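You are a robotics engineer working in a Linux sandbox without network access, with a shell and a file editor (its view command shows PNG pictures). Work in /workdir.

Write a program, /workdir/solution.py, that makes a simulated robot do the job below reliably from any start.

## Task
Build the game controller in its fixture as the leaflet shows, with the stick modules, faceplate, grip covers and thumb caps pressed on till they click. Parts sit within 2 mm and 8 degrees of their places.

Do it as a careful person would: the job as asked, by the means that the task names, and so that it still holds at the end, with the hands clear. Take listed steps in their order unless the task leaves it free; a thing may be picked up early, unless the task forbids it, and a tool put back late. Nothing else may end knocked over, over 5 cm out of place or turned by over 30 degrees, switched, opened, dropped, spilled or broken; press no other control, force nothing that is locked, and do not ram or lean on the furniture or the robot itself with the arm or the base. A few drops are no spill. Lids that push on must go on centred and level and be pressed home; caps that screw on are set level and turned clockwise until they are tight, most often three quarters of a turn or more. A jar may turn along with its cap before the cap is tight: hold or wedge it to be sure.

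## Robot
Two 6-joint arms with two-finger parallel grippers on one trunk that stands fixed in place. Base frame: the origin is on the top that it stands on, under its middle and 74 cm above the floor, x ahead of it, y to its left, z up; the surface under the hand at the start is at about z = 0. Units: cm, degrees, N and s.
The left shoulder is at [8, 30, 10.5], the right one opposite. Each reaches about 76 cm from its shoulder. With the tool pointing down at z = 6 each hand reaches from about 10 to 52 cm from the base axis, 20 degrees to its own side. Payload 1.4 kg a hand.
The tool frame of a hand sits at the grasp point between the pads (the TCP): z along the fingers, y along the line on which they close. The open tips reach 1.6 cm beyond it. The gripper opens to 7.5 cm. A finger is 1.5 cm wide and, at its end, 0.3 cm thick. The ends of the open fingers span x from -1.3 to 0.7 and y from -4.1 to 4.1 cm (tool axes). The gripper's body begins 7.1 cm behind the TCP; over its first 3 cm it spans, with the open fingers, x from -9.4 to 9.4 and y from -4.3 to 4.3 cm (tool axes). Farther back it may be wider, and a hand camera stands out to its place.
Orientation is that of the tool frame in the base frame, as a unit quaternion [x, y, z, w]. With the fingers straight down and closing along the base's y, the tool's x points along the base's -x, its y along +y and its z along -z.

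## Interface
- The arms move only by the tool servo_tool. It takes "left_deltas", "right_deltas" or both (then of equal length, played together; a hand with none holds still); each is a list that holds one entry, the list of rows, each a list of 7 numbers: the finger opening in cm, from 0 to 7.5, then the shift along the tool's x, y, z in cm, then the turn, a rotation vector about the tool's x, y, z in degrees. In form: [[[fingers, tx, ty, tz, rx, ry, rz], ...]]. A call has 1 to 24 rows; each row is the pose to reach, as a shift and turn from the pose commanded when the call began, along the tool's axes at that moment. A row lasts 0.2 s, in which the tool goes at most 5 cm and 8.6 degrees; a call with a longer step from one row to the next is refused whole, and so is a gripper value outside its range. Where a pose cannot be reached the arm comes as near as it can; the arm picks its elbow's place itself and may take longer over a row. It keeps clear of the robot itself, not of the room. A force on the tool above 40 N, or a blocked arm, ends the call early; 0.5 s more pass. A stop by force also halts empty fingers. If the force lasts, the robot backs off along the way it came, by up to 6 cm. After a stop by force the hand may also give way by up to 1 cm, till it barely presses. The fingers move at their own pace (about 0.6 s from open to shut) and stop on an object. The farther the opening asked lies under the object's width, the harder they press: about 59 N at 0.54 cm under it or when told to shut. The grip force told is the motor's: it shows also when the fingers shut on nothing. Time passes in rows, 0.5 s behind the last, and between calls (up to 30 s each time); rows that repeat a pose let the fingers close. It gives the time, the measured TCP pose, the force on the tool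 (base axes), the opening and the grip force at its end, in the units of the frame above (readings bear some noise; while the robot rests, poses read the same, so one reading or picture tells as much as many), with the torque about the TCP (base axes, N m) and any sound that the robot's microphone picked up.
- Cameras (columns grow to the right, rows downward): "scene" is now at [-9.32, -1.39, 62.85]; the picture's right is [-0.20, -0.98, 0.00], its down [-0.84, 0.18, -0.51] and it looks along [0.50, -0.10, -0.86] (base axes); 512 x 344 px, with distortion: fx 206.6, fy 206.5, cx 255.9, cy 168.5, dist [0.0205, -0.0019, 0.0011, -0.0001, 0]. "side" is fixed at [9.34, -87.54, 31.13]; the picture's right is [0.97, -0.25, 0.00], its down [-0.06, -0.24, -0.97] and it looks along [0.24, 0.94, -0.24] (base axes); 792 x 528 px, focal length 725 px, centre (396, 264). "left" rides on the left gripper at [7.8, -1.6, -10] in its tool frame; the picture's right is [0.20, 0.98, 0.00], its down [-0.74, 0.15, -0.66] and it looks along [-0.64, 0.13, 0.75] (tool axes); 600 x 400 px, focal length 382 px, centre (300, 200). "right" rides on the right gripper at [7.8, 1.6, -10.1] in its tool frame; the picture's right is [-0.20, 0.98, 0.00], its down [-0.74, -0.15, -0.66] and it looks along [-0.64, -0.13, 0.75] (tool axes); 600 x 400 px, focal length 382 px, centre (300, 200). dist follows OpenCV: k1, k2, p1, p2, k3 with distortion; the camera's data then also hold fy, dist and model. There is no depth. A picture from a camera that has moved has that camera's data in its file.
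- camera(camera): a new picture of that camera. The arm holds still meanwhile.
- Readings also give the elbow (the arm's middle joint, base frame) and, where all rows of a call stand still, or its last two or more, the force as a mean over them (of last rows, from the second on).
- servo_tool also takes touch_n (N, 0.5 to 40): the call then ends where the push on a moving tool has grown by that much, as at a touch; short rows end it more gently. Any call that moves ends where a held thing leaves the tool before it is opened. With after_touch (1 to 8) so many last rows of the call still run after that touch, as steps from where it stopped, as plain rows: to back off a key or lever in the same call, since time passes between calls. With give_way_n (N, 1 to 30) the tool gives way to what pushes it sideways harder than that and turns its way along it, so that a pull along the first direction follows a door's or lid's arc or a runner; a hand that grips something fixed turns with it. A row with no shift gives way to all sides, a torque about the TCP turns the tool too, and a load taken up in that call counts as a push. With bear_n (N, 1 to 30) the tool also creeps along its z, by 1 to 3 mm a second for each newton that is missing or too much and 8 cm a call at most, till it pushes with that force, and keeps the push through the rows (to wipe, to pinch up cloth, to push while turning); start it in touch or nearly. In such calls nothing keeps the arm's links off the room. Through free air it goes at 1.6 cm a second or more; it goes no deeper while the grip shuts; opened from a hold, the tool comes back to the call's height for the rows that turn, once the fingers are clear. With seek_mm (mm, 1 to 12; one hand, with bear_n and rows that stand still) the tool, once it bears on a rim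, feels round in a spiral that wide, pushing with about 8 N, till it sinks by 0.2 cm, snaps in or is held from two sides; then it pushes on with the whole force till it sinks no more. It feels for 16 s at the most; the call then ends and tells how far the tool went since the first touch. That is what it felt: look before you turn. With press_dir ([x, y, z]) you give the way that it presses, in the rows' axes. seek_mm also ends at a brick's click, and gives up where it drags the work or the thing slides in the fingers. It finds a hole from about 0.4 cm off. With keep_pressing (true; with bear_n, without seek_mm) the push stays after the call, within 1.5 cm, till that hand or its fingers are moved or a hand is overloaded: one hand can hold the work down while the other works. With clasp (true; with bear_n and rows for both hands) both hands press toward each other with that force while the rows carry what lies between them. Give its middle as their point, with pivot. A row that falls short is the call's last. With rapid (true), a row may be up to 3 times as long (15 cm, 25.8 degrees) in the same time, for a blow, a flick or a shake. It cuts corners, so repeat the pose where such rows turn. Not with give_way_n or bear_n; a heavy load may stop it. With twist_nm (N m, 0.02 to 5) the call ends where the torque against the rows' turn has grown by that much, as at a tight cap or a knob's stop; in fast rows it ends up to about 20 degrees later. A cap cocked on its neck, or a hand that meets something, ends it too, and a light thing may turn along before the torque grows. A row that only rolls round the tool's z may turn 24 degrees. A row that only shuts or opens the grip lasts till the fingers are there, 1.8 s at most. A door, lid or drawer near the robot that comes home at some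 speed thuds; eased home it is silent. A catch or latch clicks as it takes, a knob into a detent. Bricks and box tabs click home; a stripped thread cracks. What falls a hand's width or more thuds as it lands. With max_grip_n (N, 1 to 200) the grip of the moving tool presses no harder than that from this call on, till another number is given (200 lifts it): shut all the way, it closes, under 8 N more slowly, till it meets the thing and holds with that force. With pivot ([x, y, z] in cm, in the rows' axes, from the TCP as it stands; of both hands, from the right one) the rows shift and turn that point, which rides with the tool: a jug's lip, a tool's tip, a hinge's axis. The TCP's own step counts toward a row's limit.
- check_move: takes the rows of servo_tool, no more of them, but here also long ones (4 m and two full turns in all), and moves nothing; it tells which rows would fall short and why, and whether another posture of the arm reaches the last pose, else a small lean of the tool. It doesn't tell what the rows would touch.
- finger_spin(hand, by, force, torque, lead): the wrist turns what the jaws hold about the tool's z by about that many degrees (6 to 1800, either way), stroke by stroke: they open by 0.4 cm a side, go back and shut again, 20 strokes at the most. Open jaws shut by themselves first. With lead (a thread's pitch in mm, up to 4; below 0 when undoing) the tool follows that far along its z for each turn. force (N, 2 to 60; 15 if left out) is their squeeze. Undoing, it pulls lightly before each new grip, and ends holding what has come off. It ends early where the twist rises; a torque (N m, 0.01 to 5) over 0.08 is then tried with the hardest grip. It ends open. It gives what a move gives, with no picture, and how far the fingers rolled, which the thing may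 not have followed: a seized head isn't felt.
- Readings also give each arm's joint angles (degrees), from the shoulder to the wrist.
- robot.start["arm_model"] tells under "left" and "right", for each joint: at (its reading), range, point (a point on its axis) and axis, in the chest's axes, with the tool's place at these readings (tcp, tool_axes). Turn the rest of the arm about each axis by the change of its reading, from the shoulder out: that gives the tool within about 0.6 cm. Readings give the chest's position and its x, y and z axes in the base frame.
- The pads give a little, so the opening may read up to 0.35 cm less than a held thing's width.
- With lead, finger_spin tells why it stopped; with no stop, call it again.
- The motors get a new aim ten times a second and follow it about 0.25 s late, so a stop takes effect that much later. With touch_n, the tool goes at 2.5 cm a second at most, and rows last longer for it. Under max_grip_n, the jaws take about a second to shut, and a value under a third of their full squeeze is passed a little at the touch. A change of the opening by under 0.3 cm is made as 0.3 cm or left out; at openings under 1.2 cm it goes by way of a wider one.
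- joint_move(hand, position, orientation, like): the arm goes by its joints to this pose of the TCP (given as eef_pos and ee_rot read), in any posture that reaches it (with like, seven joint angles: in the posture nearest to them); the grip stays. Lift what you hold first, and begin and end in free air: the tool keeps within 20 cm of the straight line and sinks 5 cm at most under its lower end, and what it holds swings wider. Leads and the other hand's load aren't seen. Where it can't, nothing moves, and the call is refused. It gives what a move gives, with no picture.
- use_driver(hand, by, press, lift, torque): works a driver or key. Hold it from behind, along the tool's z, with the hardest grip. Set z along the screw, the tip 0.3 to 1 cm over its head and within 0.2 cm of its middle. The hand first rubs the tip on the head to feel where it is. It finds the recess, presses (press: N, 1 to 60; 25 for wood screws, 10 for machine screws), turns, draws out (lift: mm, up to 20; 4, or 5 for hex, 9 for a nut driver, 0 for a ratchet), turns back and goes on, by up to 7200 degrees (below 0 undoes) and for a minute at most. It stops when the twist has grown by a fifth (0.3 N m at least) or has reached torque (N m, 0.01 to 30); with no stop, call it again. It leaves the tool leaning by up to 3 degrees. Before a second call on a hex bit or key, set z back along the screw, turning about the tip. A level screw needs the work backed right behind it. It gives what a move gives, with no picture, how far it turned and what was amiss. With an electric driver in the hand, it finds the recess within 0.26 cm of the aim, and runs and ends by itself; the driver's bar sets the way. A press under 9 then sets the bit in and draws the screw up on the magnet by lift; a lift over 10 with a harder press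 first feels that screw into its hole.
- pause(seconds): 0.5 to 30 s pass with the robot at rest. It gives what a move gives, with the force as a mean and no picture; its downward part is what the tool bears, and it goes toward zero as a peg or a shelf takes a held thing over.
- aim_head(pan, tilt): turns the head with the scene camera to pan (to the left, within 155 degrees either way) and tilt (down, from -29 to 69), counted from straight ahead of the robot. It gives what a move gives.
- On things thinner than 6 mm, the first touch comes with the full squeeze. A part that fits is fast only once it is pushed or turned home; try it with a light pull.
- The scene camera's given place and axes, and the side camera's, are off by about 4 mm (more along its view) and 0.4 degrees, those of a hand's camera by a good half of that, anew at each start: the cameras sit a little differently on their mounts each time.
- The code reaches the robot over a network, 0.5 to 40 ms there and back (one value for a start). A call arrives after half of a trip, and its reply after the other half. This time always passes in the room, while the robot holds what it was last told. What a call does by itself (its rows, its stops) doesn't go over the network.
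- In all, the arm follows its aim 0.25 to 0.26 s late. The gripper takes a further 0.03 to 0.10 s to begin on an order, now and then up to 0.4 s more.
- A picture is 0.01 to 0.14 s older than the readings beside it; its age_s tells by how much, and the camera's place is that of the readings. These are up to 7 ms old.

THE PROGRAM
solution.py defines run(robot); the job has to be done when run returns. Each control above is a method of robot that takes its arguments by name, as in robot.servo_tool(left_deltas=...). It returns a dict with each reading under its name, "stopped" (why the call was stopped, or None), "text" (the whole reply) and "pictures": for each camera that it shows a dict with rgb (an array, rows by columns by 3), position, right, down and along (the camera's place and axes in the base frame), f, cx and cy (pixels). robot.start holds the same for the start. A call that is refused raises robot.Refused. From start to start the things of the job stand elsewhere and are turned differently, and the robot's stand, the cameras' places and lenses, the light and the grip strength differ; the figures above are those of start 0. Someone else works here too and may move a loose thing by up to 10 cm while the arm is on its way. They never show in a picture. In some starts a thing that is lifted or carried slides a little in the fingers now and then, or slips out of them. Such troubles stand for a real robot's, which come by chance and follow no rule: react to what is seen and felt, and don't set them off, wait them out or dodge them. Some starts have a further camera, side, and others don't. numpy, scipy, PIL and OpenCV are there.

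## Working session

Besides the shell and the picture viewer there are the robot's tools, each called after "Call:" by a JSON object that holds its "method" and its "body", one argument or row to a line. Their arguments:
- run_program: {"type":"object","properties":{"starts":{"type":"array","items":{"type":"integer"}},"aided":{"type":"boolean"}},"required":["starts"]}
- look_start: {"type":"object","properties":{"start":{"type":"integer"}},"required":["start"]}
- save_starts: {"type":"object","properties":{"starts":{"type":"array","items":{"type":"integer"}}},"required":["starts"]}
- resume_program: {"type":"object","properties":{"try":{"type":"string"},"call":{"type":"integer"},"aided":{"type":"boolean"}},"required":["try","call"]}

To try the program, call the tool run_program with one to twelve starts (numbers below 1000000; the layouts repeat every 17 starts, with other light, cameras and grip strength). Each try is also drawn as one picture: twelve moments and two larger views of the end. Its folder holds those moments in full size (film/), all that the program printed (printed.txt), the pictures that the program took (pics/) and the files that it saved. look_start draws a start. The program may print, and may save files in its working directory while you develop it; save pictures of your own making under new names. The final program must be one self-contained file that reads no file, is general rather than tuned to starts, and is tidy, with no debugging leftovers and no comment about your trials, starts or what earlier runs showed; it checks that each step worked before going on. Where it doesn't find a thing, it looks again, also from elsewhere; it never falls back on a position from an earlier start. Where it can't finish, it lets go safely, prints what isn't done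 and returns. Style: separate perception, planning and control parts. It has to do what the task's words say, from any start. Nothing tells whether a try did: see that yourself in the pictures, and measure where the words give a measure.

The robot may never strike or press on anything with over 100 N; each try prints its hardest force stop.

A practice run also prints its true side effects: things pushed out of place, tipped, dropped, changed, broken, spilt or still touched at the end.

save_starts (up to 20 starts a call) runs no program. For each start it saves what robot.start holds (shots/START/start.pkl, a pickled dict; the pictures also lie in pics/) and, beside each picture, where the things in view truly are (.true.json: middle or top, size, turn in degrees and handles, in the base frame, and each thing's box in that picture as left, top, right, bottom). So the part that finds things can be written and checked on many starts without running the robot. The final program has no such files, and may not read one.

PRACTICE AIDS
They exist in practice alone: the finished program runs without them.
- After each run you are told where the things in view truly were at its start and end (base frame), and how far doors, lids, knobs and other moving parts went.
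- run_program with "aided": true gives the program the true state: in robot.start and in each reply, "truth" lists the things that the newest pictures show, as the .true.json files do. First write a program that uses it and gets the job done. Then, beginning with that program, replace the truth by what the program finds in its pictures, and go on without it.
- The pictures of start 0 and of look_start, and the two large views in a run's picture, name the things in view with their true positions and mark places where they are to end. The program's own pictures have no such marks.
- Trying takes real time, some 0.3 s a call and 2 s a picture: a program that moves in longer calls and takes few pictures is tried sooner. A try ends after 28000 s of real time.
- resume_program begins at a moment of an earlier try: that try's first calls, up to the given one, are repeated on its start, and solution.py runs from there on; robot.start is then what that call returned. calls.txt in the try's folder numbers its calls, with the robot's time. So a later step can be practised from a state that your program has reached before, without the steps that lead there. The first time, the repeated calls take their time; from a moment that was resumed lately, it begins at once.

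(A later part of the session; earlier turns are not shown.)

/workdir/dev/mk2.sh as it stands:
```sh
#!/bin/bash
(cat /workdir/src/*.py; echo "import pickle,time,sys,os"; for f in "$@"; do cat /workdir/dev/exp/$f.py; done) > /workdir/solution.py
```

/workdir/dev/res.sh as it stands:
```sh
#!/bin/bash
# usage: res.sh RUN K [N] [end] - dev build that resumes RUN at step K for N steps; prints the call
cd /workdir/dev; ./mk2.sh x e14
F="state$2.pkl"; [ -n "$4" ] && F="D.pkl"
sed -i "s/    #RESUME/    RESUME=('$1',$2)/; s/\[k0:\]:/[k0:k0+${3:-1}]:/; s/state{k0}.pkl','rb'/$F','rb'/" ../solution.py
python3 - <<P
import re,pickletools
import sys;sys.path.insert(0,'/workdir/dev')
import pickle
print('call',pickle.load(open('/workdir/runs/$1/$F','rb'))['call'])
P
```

```bash
cd /workdir; grep -v "trim\|track\|>>" runs/038_start84/log.txt | cut -c1-170; dev/res.sh 037_start70 6 1 end
```

```text
974 ===== 15 centre button
980 inspect 0.84 [-0.08 -0.11  0.  ] 0.0
982 MOVE right 7.3 [ 17.12 -26.23   0.81] pitch 0 w 1.74  3.9 gap -0.2 inf  0
984 MOVE right 7.3 [ 17.12 -26.23   0.81] pitch 0 w 1.74  2.3 gap 0.4 2  0
986 MOVE right 7.6 [ 17.12 -26.23   0.81] pitch 0 w 1.74  3.9 gap -0.5 4  0
988 MOVE right 7.6 [ 17.12 -26.23   0.81] pitch 0 w 1.74  2.3 gap 0.2 0  0
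990 MOVE right 9.2 [ 17.12 -26.23   0.81] pitch -10 w 0.84  3.0 gap -1.4 inf  0
992 MOVE right 9.2 [ 17.12 -26.23   0.81] pitch -10 w 0.84  1.4 gap -1.4 inf  0
994 MOVE right 9.8 [ 17.12 -26.23   0.81] pitch -20 w 0.84  3.0 gap -0.2 inf  0
996 MOVE right 9.8 [ 17.12 -26.23   0.81] pitch -20 w 0.84  1.4 gap -0.2 inf  0
998 MOVE right 10.0 [ 17.12 -26.23   0.81] pitch 10 w 1.74  3.9 gap -0.8 inf  0
1000 MOVE right 10.0 [ 17.12 -26.23   0.81] pitch 10 w 1.74  2.3 gap -0.0 2  0
1002 MOVE right 10.2 [ 17.12 -26.23   0.81] pitch 10 w 1.74  3.9 gap -1.1 inf  0
1004 MOVE right 10.2 [ 17.12 -26.23   0.81] pitch 10 w 1.74  2.3 gap -0.3 4  0
1008 follow 0.81 [ 0.08 -0.06 -2.17  0.22  0.48  0.03]
1011 follow 0.67 [ 0.01 -0.25 -0.34 -0.91 -0.28 -0.27]
1020 grip 1.68 1.74 28.2
1021 hold 0.7 [ 0.07  0.    0.03  0.03 -0.4   0.1 ]
1045 LOWERED [ 0.02 -0.01  0.36 -1.05  1.48  0.55] 1.25 0.1
1049 CHECK 0.91 0.95 [-0.01 -0.01  0.01  0.64 -0.77  0.09] [0.91 0.85 0.34]
1049 ===== 16 direction pad
1055 inspect 0.82 [-0.05 -0.06  0.  ] 0.0
1057 MOVE right 11.1 [ 12.44 -22.83   1.34] pitch -30 w 2.54  4.7 gap -0.4 inf [15.25  8.75] 0
1059 MOVE right 11.1 [ 12.44 -22.83   1.34] pitch -30 w 2.54  3.1 gap -0.4 inf [15.25  8.75] 0
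1061 MOVE right 11.8 [ 12.44 -22.83   1.34] pitch -30 w 2.54  4.7 gap -1.2 inf [15.25  8.75] 0
1063 MOVE right 11.8 [ 12.44 -22.83   1.34] pitch -30 w 2.54  3.1 gap -0.6 inf [15.25  8.75] 0
1065 MOVE right 11.8 [ 12.44 -22.83   1.34] pitch -20 w 2.54  4.7 gap -1.5 inf [15.25  4.25] 0
1067 MOVE right 11.8 [ 12.44 -22.83   1.34] pitch -20 w 2.54  3.1 gap -1.5 inf [15.25  4.25] 0
1069 MOVE right 14.3 [ 12.44 -22.83   1.34] pitch 20 w 2.54  4.7 gap -1.8 inf  0
1071 MOVE right 14.3 [ 12.44 -22.83   1.34] pitch 20 w 2.54  3.1 gap -1.3 inf  0
1076 MOVE left 14.4 [ 12.44 -22.83   1.34] pitch 30 w 2.54  4.7 gap -0.2 inf  0
1078 MOVE left 14.4 [ 12.44 -22.83   1.34] pitch 30 w 2.54  3.1 gap -0.2 inf  0
1080 MOVE right 14.4 [ 12.44 -22.83   1.34] pitch -40 w 2.54  4.7 gap 0.5 inf [15.25  8.75] 0
1082 MOVE right 14.4 [ 12.44 -22.83   1.34] pitch -40 w 2.54  3.1 gap 0.5 inf [15.25  8.75] 0
1084 MOVE right 14.7 [ 12.44 -22.83   1.34] pitch -20 w 2.54  4.0 gap -1.7 inf [15.25  4.25] 0
1086 MOVE right 14.7 [ 12.44 -22.83   1.34] pitch -20 w 2.54  3.1 gap -1.4 inf [15.25  4.25] 0
1088 MOVE right 15.4 [ 12.44 -22.83   1.34] pitch -40 w 2.54  4.7 gap -0.4 inf [15.25  8.75] 0
1090 MOVE right 15.4 [ 12.44 -22.83   1.34] pitch -40 w 2.54  3.1 gap 0.1 4 [15.25  8.75] 0
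1092 MOVE right 17.4 [ 12.44 -22.83   1.34] pitch -35 w 2.54  4.0 gap -1.6 inf [15.25  8.75] 0
1094 MOVE right 17.4 [ 12.44 -22.83   1.34] pitch -35 w 2.54  3.1 gap -1.2 inf [15.25  8.75] 0
1096 MOVE left 17.5 [ 12.44 -22.83   1.34] pitch 40 w 2.54  4.7 gap 0.1 inf [15.25  8.75] 0
1098 MOVE left 17.5 [ 12.44 -22.83   1.34] pitch 40 w 2.54  3.1 gap 0.1 inf [15.25  8.75] 0
1100 MOVE right 19.7 [ 12.44 -22.83   1.34] pitch -45 w 2.54  4.7 gap -1.3 inf [19.75 -5.75] 0
1102 MOVE right 19.7 [ 12.44 -22.83   1.34] pitch -45 w 2.54  3.1 gap -0.7 inf [19.75 -5.75] 0
1104 MOVE right 18.2 [ 12.44 -22.83   1.34] pitch -15 w 2.49 LOOSE 4.7 gap 1.0 0 [15.25  4.25] 0
1107 follow 0.64 [-0.06  0.   -2.24 -0.18  0.54 -0.39]
1110 follow 0.57 [ 0.08  0.1  -0.13  0.54 -0.52  0.09]
1112 grip 2.35 2.485762768290556 29.1
1113 hold 0.61 [ 0.12 -0.06  0.03 -0.1   0.49  1.34]
1133 inspect 0.73 [-0.19  0.06  0.09] 0.0
1134 MOVE right 0.4 [14.91  4.15  1.33] pitch 0 w 2.54  4.7 gap 8.7 0  0
1138 follow 0.7 [ 0.21  0.14 -1.49  0.4  -0.12  0.24]
1142 follow 0.67 [ 0.16  0.07 -0.07  0.25 -0.11 -0.22]
1144 grip 2.5 2.54 27.1
1145 hold 0.68 [-0.03  0.01  0.03  0.28  0.88  0.06]
1162 LOWERED [-0.07  0.03  0.28  1.59  1.61 -0.11] 1.29 0.33
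1166 CHECK 0.81 0.92 [-0.03  0.02 -0.01  0.68 -0.16 -0.07] [0.81 0.75 0.26]
call 951
```

```bash
cd /workdir; ls; ls src dev; wc -l src/*; ls runs | tail -12; df -h /workdir | tail -1
```

```text
dev
pics
runs
shots
solution.py
src
start0
dev:
_a.py
a6.pkl
a6.py
a6b.py
a7.py
a8.py
a9.py
build.py
c1.py
c2.py
cal1.py
cal2.py
cal3.py
cfg.py
core.py
crop.py
d1.py
ed.py
exp
f2.py
f3.py
f4.py
fix1.pkl
fix2.pkl
fix3.pkl
fix4.pkl
fixm.py
g1.py
g2.py
g3.pkl
g3.py
g4.py
g5.py
g6.pkl
g6.py
g7.pkl
g7.py
h2.py
h3.py
hl.py
i1.py
i2.py
k1.py
k2.py
lay.py
litfit.py
low.py
m1.py
m2.py
m3.py
m4.py
m5.py
mc_lying.py
mk.sh
mk2.sh
modelfit.py
mont.py
n1.py
ortho.py
ortho2.py
p5.py
p6.py
pc.py
pl.py
pl2.py
pl3.py
plot.py
poses.pkl
recal.py
rep.sh
res.sh
rot.py
rs.py
sc.py
sc2.py
sc3.py
sc4.py
sc5.py
seq.py
setf.py
sfm.py
shots.py
surveys.txt
sv.py
sv2.py
sv3.py
svall.sh
t.py
t0.py
t1.py
t2.py
t3.py
v
vw.py
xlib.py

src:
10_geometry.py
20_models.py
25_parts.py
30_fitting.py
40_chain.py
45_eyes.py
47_world.py
48_finding.py
49_holding.py
50_space.py
55_grasps.py
60_arm.py
70_bench.py
80_skills.py
90_job.py
   257 src/10_geometry.py
   158 src/20_models.py
   147 src/25_parts.py
   271 src/30_fitting.py
   175 src/40_chain.py
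   173 src/45_eyes.py
   117 src/47_world.py
   253 src/48_finding.py
   119 src/49_holding.py
   147 src/50_space.py
   199 src/55_grasps.py
   207 src/60_arm.py
   129 src/70_bench.py
   295 src/80_skills.py
   120 src/90_job.py
  2767 total
033_start82
033_start85
034_start61
035_start85
036_start85
037_start102
037_start69
037_start70
037_start71
037_start78
037_start84
038_start84
/dev/vda        252G   20G   62G  25% /
```

Call:
{"method": "resume_program", "body": {
  "try": "037_start70",
  "call": 951
}}

```text
start 70: the program ran to its end; ended at 1304 s after 166 calls; force stops 0; side effects: none; picture: runs/039_start70/film.png
truly, at the start (base frame, cm): battery pack middle [13.1, 6.0, 0.5], turned 175.0 degrees; main circuit board middle [41.6, 7.2, 1.8], turned -90.0 degrees; rumble motor middle [19.3, 8.5, 0.7], turned -59.0 degrees; shoulder button middle [17.0, -20.3, 0.8], turned 124.0 degrees; rumble motor middle [41.0, 20.2, 0.7], turned -75.0 degrees; shoulder button middle [48.3, -1.7, 0.8], turned -51.0 degrees; yellow face button middle [43.2, -15.1, 0.9], turned -99.0 degrees; red face button middle [26.2, -47.5, 1.3], turned 12.0 degrees; blue face button middle [15.3, -41.9, 0.9], turned 74.0 degrees; green face button middle [31.2, -42.7, 1.3], turned 89.0 degrees; direction pad middle [46.7, -9.3, 1.0], turned -107.0 degrees; centre button middle [15.9, -51.2, 0.8], turned 99.0 degrees; white faceplate middle [40.9, -39.2, 1.5], turned -90.0 degrees; orange stick module middle [62.1, -1.1, 1.1], turned 152.0 degrees; orange thumb cap middle [20.8, -8.0, 0.9], turned -170.0 degrees; left grip cover middle [26.4, -0.2, 1.4], turned 37.0 degrees
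truly, at the end (base frame, cm): battery pack middle [32.7, -16.0, 2.0], turned 89.0 degrees; main circuit board middle [33.0, -16.0, 3.0], turned -91.0 degrees; rumble motor middle [28.8, -9.5, 2.9], turned -91.0 degrees; shoulder button middle [36.3, -12.1, 2.8], turned -91.0 degrees; rumble motor middle [28.6, -22.5, 2.9], turned -91.0 degrees; shoulder button middle [36.2, -20.1, 2.8], turned -91.0 degrees; yellow face button middle [43.2, -15.1, 0.9], turned -99.0 degrees; red face button middle [26.2, -47.5, 1.3], turned 12.0 degrees; blue face button middle [15.3, -41.9, 0.9], turned 74.0 degrees; green face button middle [31.2, -42.7, 1.3], turned 89.0 degrees; direction pad middle [46.7, -9.3, 1.0], turned -107.0 degrees; centre button middle [15.9, -51.2, 0.8], turned 99.0 degrees; white faceplate middle [40.9, -39.2, 1.5], turned -90.0 degrees; orange stick module middle [32.2, -14.0, 3.8], turned -91.0 degrees; orange thumb cap middle [20.8, -8.0, 0.9], turned -170.0 degrees; left grip cover middle [28.3, -0.7, 1.4], turned 63.0 degrees
done
431 350 MB
```

```bash
cd /workdir; cat src/10_geometry.py src/20_models.py
```

```text
import re
from contextlib import suppress
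from functools import cached_property, lru_cache
from itertools import islice, product

import cv2
import numpy as np
from scipy.optimize import least_squares
from scipy.spatial import ConvexHull, Delaunay
from scipy.spatial.transform import Rotation

# =====================================================================================
# Geometry: rigid transforms and meshes (cm; degrees unless a name says otherwise)
# =====================================================================================

DEG = np.pi / 180


def rot(vector):
    """Rotation matrix of a rotation vector in degrees."""
    return cv2.Rodrigues(np.asarray(vector, float) * DEG)[0]


def rotvec(matrix):
    return Rotation.from_matrix(matrix).as_rotvec() / DEG


def pose(position=(0, 0, 0), rotation=None):
    result = np.eye(4)
    result[:3, 3] = position
    if rotation is not None:
        result[:3, :3] = rotation
    return result


def flat(x=0.0, y=0.0, z=0.0, yaw=0.0):
    return pose((x, y, z), rot((0, 0, yaw)))


def inv(transform):
    back = transform[:3, :3].T
    return pose(-back @ transform[:3, 3], back)


def apply(transform, points):
    return np.asarray(points) @ transform[:3, :3].T + transform[:3, 3]


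def carried(transforms, points):
    """Points placed by each of a stack of transforms."""
    return points @ np.swapaxes(transforms[..., :3, :3], -1, -2) + transforms[..., None, :3, 3]


def lowest(transforms, points):
    return carried(transforms, points)[..., 2].min(-1)


def step_of(twist):
    """Transform of a shift and a rotation vector."""
    return pose(twist[:3], rot(twist[3:]))


def twist_of(transform):
    return np.r_[transform[:3, 3], rotvec(transform[:3, :3])]


def skew(v):
    return np.array([[0, -v[2], v[1]], [v[2], 0, -v[0]], [-v[1], v[0], 0]])


def adjoint(transform):
    """Carries a small twist from a transform's inner frame to its outer frame."""
    turn = transform[:3, :3]
    result = np.zeros((6, 6))
    result[:3, :3] = result[3:, 3:] = turn
    result[:3, 3:] = skew(transform[:3, 3]) @ turn * DEG
    return result


def carried_doubt(transform, covariance):
    """Carries a pose's covariance from a transform's inner frame to its outer frame."""
    return adjoint(transform) @ covariance @ adjoint(transform).T


def yaw_of(transform):
    m = transform
    return np.arctan2(m[1, 0] - m[0, 1], m[0, 0] + m[1, 1]) / DEG


def tilt_of(transform):
    return np.arccos(np.clip(transform[2, 2], -1, 1)) / DEG


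def wrap(angle, period=360.0):
    return (angle + period / 2) % period - period / 2


def unit(v):
    return v / np.maximum(np.linalg.norm(v, axis=-1, keepdims=True), 1e-12)


def spread(*sigmas):
    """Covariance with these standard deviations."""
    return np.diag(np.square(np.array(sigmas, float)))


def rect(x0, x1, y0, y1):
    return np.array([(x0, y0), (x1, y0), (x1, y1), (x0, y1)], float)


def arc(x, y, radius, first, last, count):
    angle = np.linspace(first, last, count) * DEG
    return np.c_[x + radius * np.cos(angle), y + radius * np.sin(angle)]


def circle(x, y, radius, count=20):
    return arc(x, y, radius, 0, 360, count + 1)[:-1]


def counterclockwise(outline):
    outline = np.asarray(outline, float)
    x, y = outline[:, 0], outline[:, 1]
    return outline if x @ np.roll(y, -1) > y @ np.roll(x, -1) else outline[::-1]


def inset(outline, distance):
    """Outline with each side moved inward."""
    outline = counterclockwise(outline)
    side = unit(np.roll(outline, -1, 0) - outline)
    after = np.c_[-side[:, 1], side[:, 0]]
    before = np.roll(after, 1, 0)
    return outline + distance * (before + after) / (1 + (before * after).sum(1))[:, None]


def inside(outline, points):
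    a, b = outline[None], np.roll(outline, -1, 0)[None]
    x, y = points[:, :1], points[:, 1:2]
    straddles = (a[..., 1] > y) != (b[..., 1] > y)
    along = (y - a[..., 1]) / np.where(straddles, b[..., 1] - a[..., 1], 1)
    return (straddles & (x < a[..., 0] + along * (b[..., 0] - a[..., 0]))).sum(1) % 2 == 1


def triangles_of(loops):
    """Counterclockwise triangles (n, 3, 2) that fill the first loop without the others."""
    if len(loops) == 1 and cv2.isContourConvex(loops[0].astype(np.float32)):
        loop = loops[0]
        return np.array([loop[[0, k, k + 1]] for k in range(1, len(loop) - 1)])
    loops = list(loops)
    for _ in range(8):
        points = np.vstack(loops)
        corners = Delaunay(points).simplices
        have = {frozenset(pair) for t in corners for pair in (t[:2], t[1:], t[::2])}
        first, complete = 0, True
        for k, loop in enumerate(loops):
            n = len(loop)
            missing = [i for i in range(n) if {first + i, first + (i + 1) % n} not in have]
            middles = (loop + np.roll(loop, -1, 0))[missing] / 2
            loops[k] = np.insert(loop, np.array(missing, int) + 1, middles, 0)
            first, complete = first + n, complete and not missing
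        if complete:
            break
    triangles = points[corners]
    within = sum(inside(loop, triangles.mean(1)) for loop in loops) % 2 == 1
    return np.array([counterclockwise(t) for t in triangles[within]])


class Mesh:
    """Coloured triangles, and the edges between faces with the normals on both sides."""

    def __init__(self, triangles, colours, edges, edge_normals):
        self.triangles, self.colours = triangles, colours
        self.edges, self.edge_normals = edges, edge_normals
        self.normals = unit(np.cross(triangles[:, 1] - triangles[:, 0], triangles[:, 2] - triangles[:, 0]))
        self.points = triangles.reshape(-1, 3)
        self.size = np.ptp(self.points, axis=0).max()

    def moved(self, transform):
        turn = transform[:3, :3]
        order = slice(None, None, 1 if np.linalg.det(turn) > 0 else -1)
        return Mesh(apply(transform, self.triangles[:, order]), self.colours,
                    apply(transform, self.edges), self.edge_normals @ turn.T)

    def mirrored(self):
        return self.moved(np.diag([1.0, -1.0, 1.0, 1.0]))


def join(*meshes):
    return Mesh(*(np.concatenate([getattr(m, name) for m in meshes])
                  for name in ("triangles", "colours", "edges", "edge_normals")))


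def both_sides(mesh):
    return join(mesh, mesh.mirrored())


def loft(levels, colour, holes=(), top_colour=None):
    """Solid through the outlines [(outline, z), ...] from below, with holes right through."""
    low, high = levels[0][1], levels[-1][1]
    outer = [(counterclockwise(outline), z) for outline, z in levels]
    holes = [counterclockwise(hole)[::-1] for hole in holes]
    triangles, edges, normals = [], [], []
    for wall in [outer] + [[(hole, low), (hole, high)] for hole in holes]:
        rings = np.array([np.c_[outline, np.full(len(outline), z)] for outline, z in wall])
        ahead = np.roll(rings, -1, 1)
        a, b, c, d = rings[:-1], ahead[:-1], ahead[1:], rings[1:]
        facing = unit(np.cross(c - a, d - b))
        up = np.broadcast_to([0.0, 0.0, 1.0], rings[:1].shape)
        stack = np.concatenate([-up, facing, up])
        triangles += [np.stack([a, b, c], 2), np.stack([a, c, d], 2)]
        edges += [np.stack([rings, ahead], 2), np.stack([a, d], 2)]
        normals += [np.stack([stack[:-1], stack[1:]], 2), np.stack([np.roll(facing, 1, 1), facing], 2)]
    for (outline, z), order in ((outer[0], -1), (outer[-1], 1)):
        cap = triangles_of([outline] + holes)[:, ::order]
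        triangles.append(np.concatenate([cap, np.full(cap.shape[:2] + (1,), z)], 2))
    triangles = np.concatenate([t.reshape(-1, 3, 3) for t in triangles])
    colours = np.tile(np.array(colour, float), (len(triangles), 1))
    if top_colour is not None:
        colours[-len(cap):] = top_colour
    return Mesh(triangles, colours, np.concatenate([e.reshape(-1, 2, 3) for e in edges]),
                np.concatenate([n.reshape(-1, 2, 3) for n in normals]))


def prism(outline, low, high, colour, holes=(), top_colour=None):
    return loft([(outline, low), (outline, high)], colour, holes, top_colour)


def frame(outline, width, low, high, colour):
    return prism(outline, low, high, colour, [inset(outline, width)])


def lathe(profile, colour, x=0.0, y=0.0, count=20):
    """Round solid with the profile [(radius, z), ...]."""
    return loft([(circle(x, y, radius, count), z) for radius, z in profile], colour)


def post(radius, low, high, colour, x=0.0, y=0.0):
    return lathe([(radius, low), (radius, high)], colour, x, y, 12 if radius < 0.45 else 24)


def pebble(x0, x1, y0, y1, low, high, radius, colour):
    """Box with rounded edges."""
    def outline(r):
        corners = rect(x1 - radius, x0 + radius, y1 - radius, y0 + radius)
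        return np.vstack([arc(*corner, r, 90 * k, 90 * k + 90, 4) for k, corner in enumerate(corners)])

    rise = [(outline(r), radius - h) for h, r in arc(0, 0, radius, 2, 90, 4)]
    return loft([(o, low + h) for o, h in rise] + [(o, high - h) for o, h in rise[::-1]], colour)


def distances(points, a, b):
    """Distances of points from the line segment between two others."""
    share = np.clip(((points - a) * (b - a)).sum(-1) / ((b - a) ** 2).sum(-1), 0, 1)
    return np.linalg.norm(points - a - share[..., None] * (b - a), axis=-1)


def both(half):
    return -half, half
# =====================================================================================
# The things: shapes of the fingers, the fixture and the parts
# The fixture's frame lies on the table, x toward the shoulder buttons and y to the left.
# =====================================================================================

TABLE = np.array([95.0, 125.0, 125.0])
STEEL, BLOCK, SHELL, FINGER = (138, 142, 135), (55, 90, 125), (56, 59, 58), (45, 45, 45)
ORANGE, PURPLE, POLISHED, MIRRORED_TABLE = (160, 85, 32), (88, 55, 100), (140, 142, 128), (95, 115, 110)
TIP, TRAY_FLOOR = 1.56, 0.41

# The shut finger on the tool's +y side, in sections: z, then from x to x and from y to y.
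FINGER_SECTIONS = np.array([
    (-7.6, -9.3, 0.61, 0.45, 2.55), (-5.2, -7.64, 0.61, 0.33, 2.43), (-3.3, -4.88, 0.6, 0.215, 1.64),
    (-1.19, -3.0, 0.594, 0.085, 0.758), (0.86, -1.15, 0.565, -0.01, 0.41), (TIP, -0.51, 0.55, 0.01, 0.28)])
FINGERTIPS = np.c_[rect(-0.51, 0.55, -0.28, 0.28), np.full(4, TIP + 0.15)]
ONE_FINGER = loft([(rect(*sides), z) for z, *sides in FINGER_SECTIONS], FINGER)


def fingers(opening):
    return both_sides(ONE_FINGER.moved(flat(y=opening / 2)))


def body_outline(front, back, half_width, radius, flare):
    corner = arc(back - radius, half_width - radius, radius, 0, 88, 7)
    return np.vstack([corner, [(front, half_width + flare), (front, -half_width - flare)], corner[::-1] * (1, -1)])


def grip_outline():
    root = -1.073
    return np.array([(root, 7.882), (root, 4.403), (-3.922, 5.286), (-4.541, 5.738), (-4.829, 6.454),
                     (-4.693, 7.202), (-4.183, 7.770), (-3.444, 7.986)])


def fixture_mesh():
    deck, floor, rim, blocks = 1.207, 1.547, 2.731, 2.106
    front, back, half, radius, wall = -0.945, 4.747, 7.776, 2.400, 0.244
    notch_in, notch_out, pin_x, pin_y, seat, grip_floor, lip = 3.153, 4.838, 3.146, 3.195, 2.451, 2.257, 0.254
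    plate = prism(rect(-6.088, 6.763, *both(9.921)), 0, deck, TABLE, top_colour=STEEL)
    upper = plate.edges[:, :, 2].min(1) > 0.5
    plate.edges, plate.edge_normals = plate.edges[upper], plate.edge_normals[upper]
    outer, inner = (body_outline(front + d, back - d, half - d, radius - d, 0.098) for d in (0, wall))
    walls = np.vstack([[(back, notch_out)], outer, [(back, -notch_out), (back - wall, -notch_out)],
                       inner[::-1], [(back - wall, notch_out)]])
    grip, hollow = grip_outline(), lip + 0.177
    side = join(prism(rect(-0.727, 1.222, 7.958, 8.964), deck, blocks, BLOCK),
                prism(rect(4.100, back, 2.999, 4.993), floor, 2.019, SHELL),
                post(0.381, floor, seat, SHELL, pin_x, pin_y), post(0.171, seat, 3.585, SHELL, pin_x, pin_y),
                prism(rect(-0.349, 0.040, 5.101, 6.089), floor, 2.538, SHELL),
                loft([(inset(grip, 0.351), deck), (grip, 1.653), (grip, rim)], SHELL, [inset(grip, hollow)]),
                frame(inset(grip, lip), hollow - lip, rim, 3.031, SHELL),
                prism(inset(grip, lip + 0.1), deck, grip_floor, (48, 50, 50)),
                frame(rect(-3.160, -1.441, 5.528, 7.455), 0.131, grip_floor, 2.691, SHELL),
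                prism(rect(-1.12, -0.89, 4.55, 7.77), deck, rim, SHELL))
    return join(plate, both_sides(side), prism(walls, floor, rim, SHELL),
                prism(rect(-2.030, -1.022, *both(2.968)), deck, blocks, BLOCK),
                prism(rect(4.815, 5.813, *both(2.171)), deck, blocks, BLOCK),
                prism(rect(back - wall, back, *both(notch_in)), floor, rim, SHELL),
                loft([(inner, deck), (outer, floor)], SHELL, top_colour=(48, 50, 50)),
                frame(rect(-0.349, 3.031, *both(2.487)), 0.143, floor, 2.029, SHELL))


FIXTURE = fixture_mesh()


def battery_mesh():
    return pebble(*both(1.498), *both(2.299), 0, 0.950, 0.150, (60, 100, 171))


def motor_mesh():
    def axle(radius, first, last, height, colour):
        return lathe([(radius, first), (radius, last)], colour, count=16).moved(pose((0, 0, height), rot((0, -90, 0))))

    end, top = 0.667, 1.404
    return join(pebble(*both(end), *both(0.8), 0, top, 0.275, POLISHED),
                prism(rect(end - 0.05, 0.748, *both(0.714)), 0.105, 1.316, (167, 65, 60)),
                axle(0.07, end, 1.0, 1.044, STEEL), axle(0.426, 0.924, 1.340, 0.975, (150, 120, 35)))


def shoulder_mesh():
    grey, neck, top = (115, 124, 121), 0.138, 1.577
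    return join(pebble(neck, 0.885, *both(1.211), 0, 1.580, 0.216, grey),
                prism(rect(*both(neck), *both(0.809)), 0, top, grey),
                prism(rect(-0.441, -neck, *both(0.988)), 0, top, grey))


def board_mesh():
    top, pad, back, half = 0.161, (140, 145, 133), 2.166, 7.182
    side = np.array([(-back, half), (1.354, half), (back, 6.379)])
    holes = [circle(1.570, sign * 3.189, 0.206, 12) for sign in (1, -1)]
    deep, left, right = 1.216, 1.263, 1.473
    socket = np.array([(-deep, left), (-deep, -right), (0.524, -right), (deep, -0.773), (deep, left)])
    sockets = [frame(socket, 0.148, top, 0.439, colour).moved(flat(-0.819, sign * 2.099))
               for sign, colour in ((1, ORANGE), (-1, PURPLE))]
    return join(prism(np.vstack([side, side[::-1] * (1, -1)]), 0, top, (50, 100, 60), holes), *sockets,
                post(1.102, top, 0.939, pad, 0.482, 5.291), post(1.576, top, 0.944, pad, 0.488, -5.305),
                pebble(1.280, 2.077, *both(0.800), top, 0.987, 0.1, pad),
                prism(rect(-1.605, -0.620, *both(0.487)), top, 0.261, (40, 40, 38)),
                prism(rect(0.076, 0.488, *both(0.308)), top, 0.235, STEEL))


def module_mesh(colour):
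    deep, left, right, base, cube, top = 1.049, 1.099, 1.302, 0.276, 0.659, 1.376
    plate = np.array([(-deep, left), (-deep, -right), (0.449, -right), (deep, -0.707), (deep, left)])
    half = 0.467
    arch = np.vstack([arc(0.912, 0, half, -90, 90, 7), [(base, half), (base, -half)]])
    pot = prism(arch, cube, 0.919, colour).moved(pose(rotation=np.array([[0, 0, 1], [0, -1, 0], [1, 0, 0]])))
    mirroring = 0.55 * np.array(STEEL) + 0.3 * np.array(colour)
    return join(prism(plate, 0, base, colour), prism(rect(*both(cube), *both(cube)), base, top, mirroring, [circle(0, 0, 0.467)], STEEL),
                post(0.5, base, top - 0.03, (95, 90, 80)), post(0.197, top - 0.03, 2.103, STEEL), pot, pot.moved(flat(yaw=90)),
                prism(rect(*both(0.352), -1.143, -cube), base, 0.782, (125, 120, 112)))


def cover_mesh():
    outline = grip_outline() - (-2.9, 6.3)
    edge = [(0, 0), (0, 1.3), (0.07, 1.58), (0.22, 1.77), (0.5, 1.88)]
    return loft([(inset(outline, by), z) for by, z in edge], (46, 48, 46))


def faceplate_mesh():
    white, top, under = (185, 190, 175), 2.068, 1.671
    outline = body_outline(*both(2.834), 7.773, 2.371, 0.110)
    row, cluster, step = 0.149, 5.308, 1.203
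    holes = [rect(*both(0.499), *both(0.500)) + (row, cluster), rect(*both(0.496), *both(0.947)) + (1.352, 0)]
    holes += [circle(-1.153, sign * 2.103, 1.050, 24) for sign in (1, -1)]
    holes += [circle(x, y, 0.598) for x, y in circle(row, -cluster, step, 4)]
    return join(prism(outline, under, top, white, holes), frame(outline, 0.24, 0, under, white))


def button_mesh(colour):
    radius = 0.535
    return lathe([(radius, 0), (radius, 1.493), (0.490, 1.653)], colour, count=24)


def pad_mesh():
    black, arm, stem, under = (28, 29, 27), rect(*both(1.268), *both(0.425)), 0.433, 1.479
    cross = np.vstack([apply(flat(yaw=yaw), np.c_[[arm[1], arm[2], arm[2, [1, 1]]], np.zeros(3)])[:, :2] for yaw in range(0, 360, 90)])
    return join(prism(rect(*both(stem), *both(stem)), 0, under, black), prism(cross, under, 1.930, black))


def centre_mesh():
    return prism(rect(*both(0.421), *both(0.868)), 0, 1.560, (70, 80, 80))


def cap_mesh(colour):
    stem, under = 0.445, 1.099
    head = [(0.671, under), (0.840, 1.283), (0.855, 1.326), (0.885, 1.692)]
    return join(lathe([(stem, 0), (stem, under)], colour), lathe(head, colour, count=24))


def tray_meshes():
    corners = rect(*both(10.526), *both(9.293))[[2, 3, 0, 1]]
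    outline = np.vstack([arc(*corner, 0.635, 90 * k, 90 * k + 90, 4) for k, corner in enumerate(corners)])
    rim = frame(outline, 0.249, 0, 0.695, (100, 114, 116))
    return join(prism(inset(outline, 0.25), 0, TRAY_FLOOR, (114, 130, 132)), rim), rim


TRAY, TRAY_RIM = tray_meshes()
STAND_ROOM = both_sides(prism(rect(-2.5, 2.7, 3.2, 5.0), -0.9, 0, STEEL))
```

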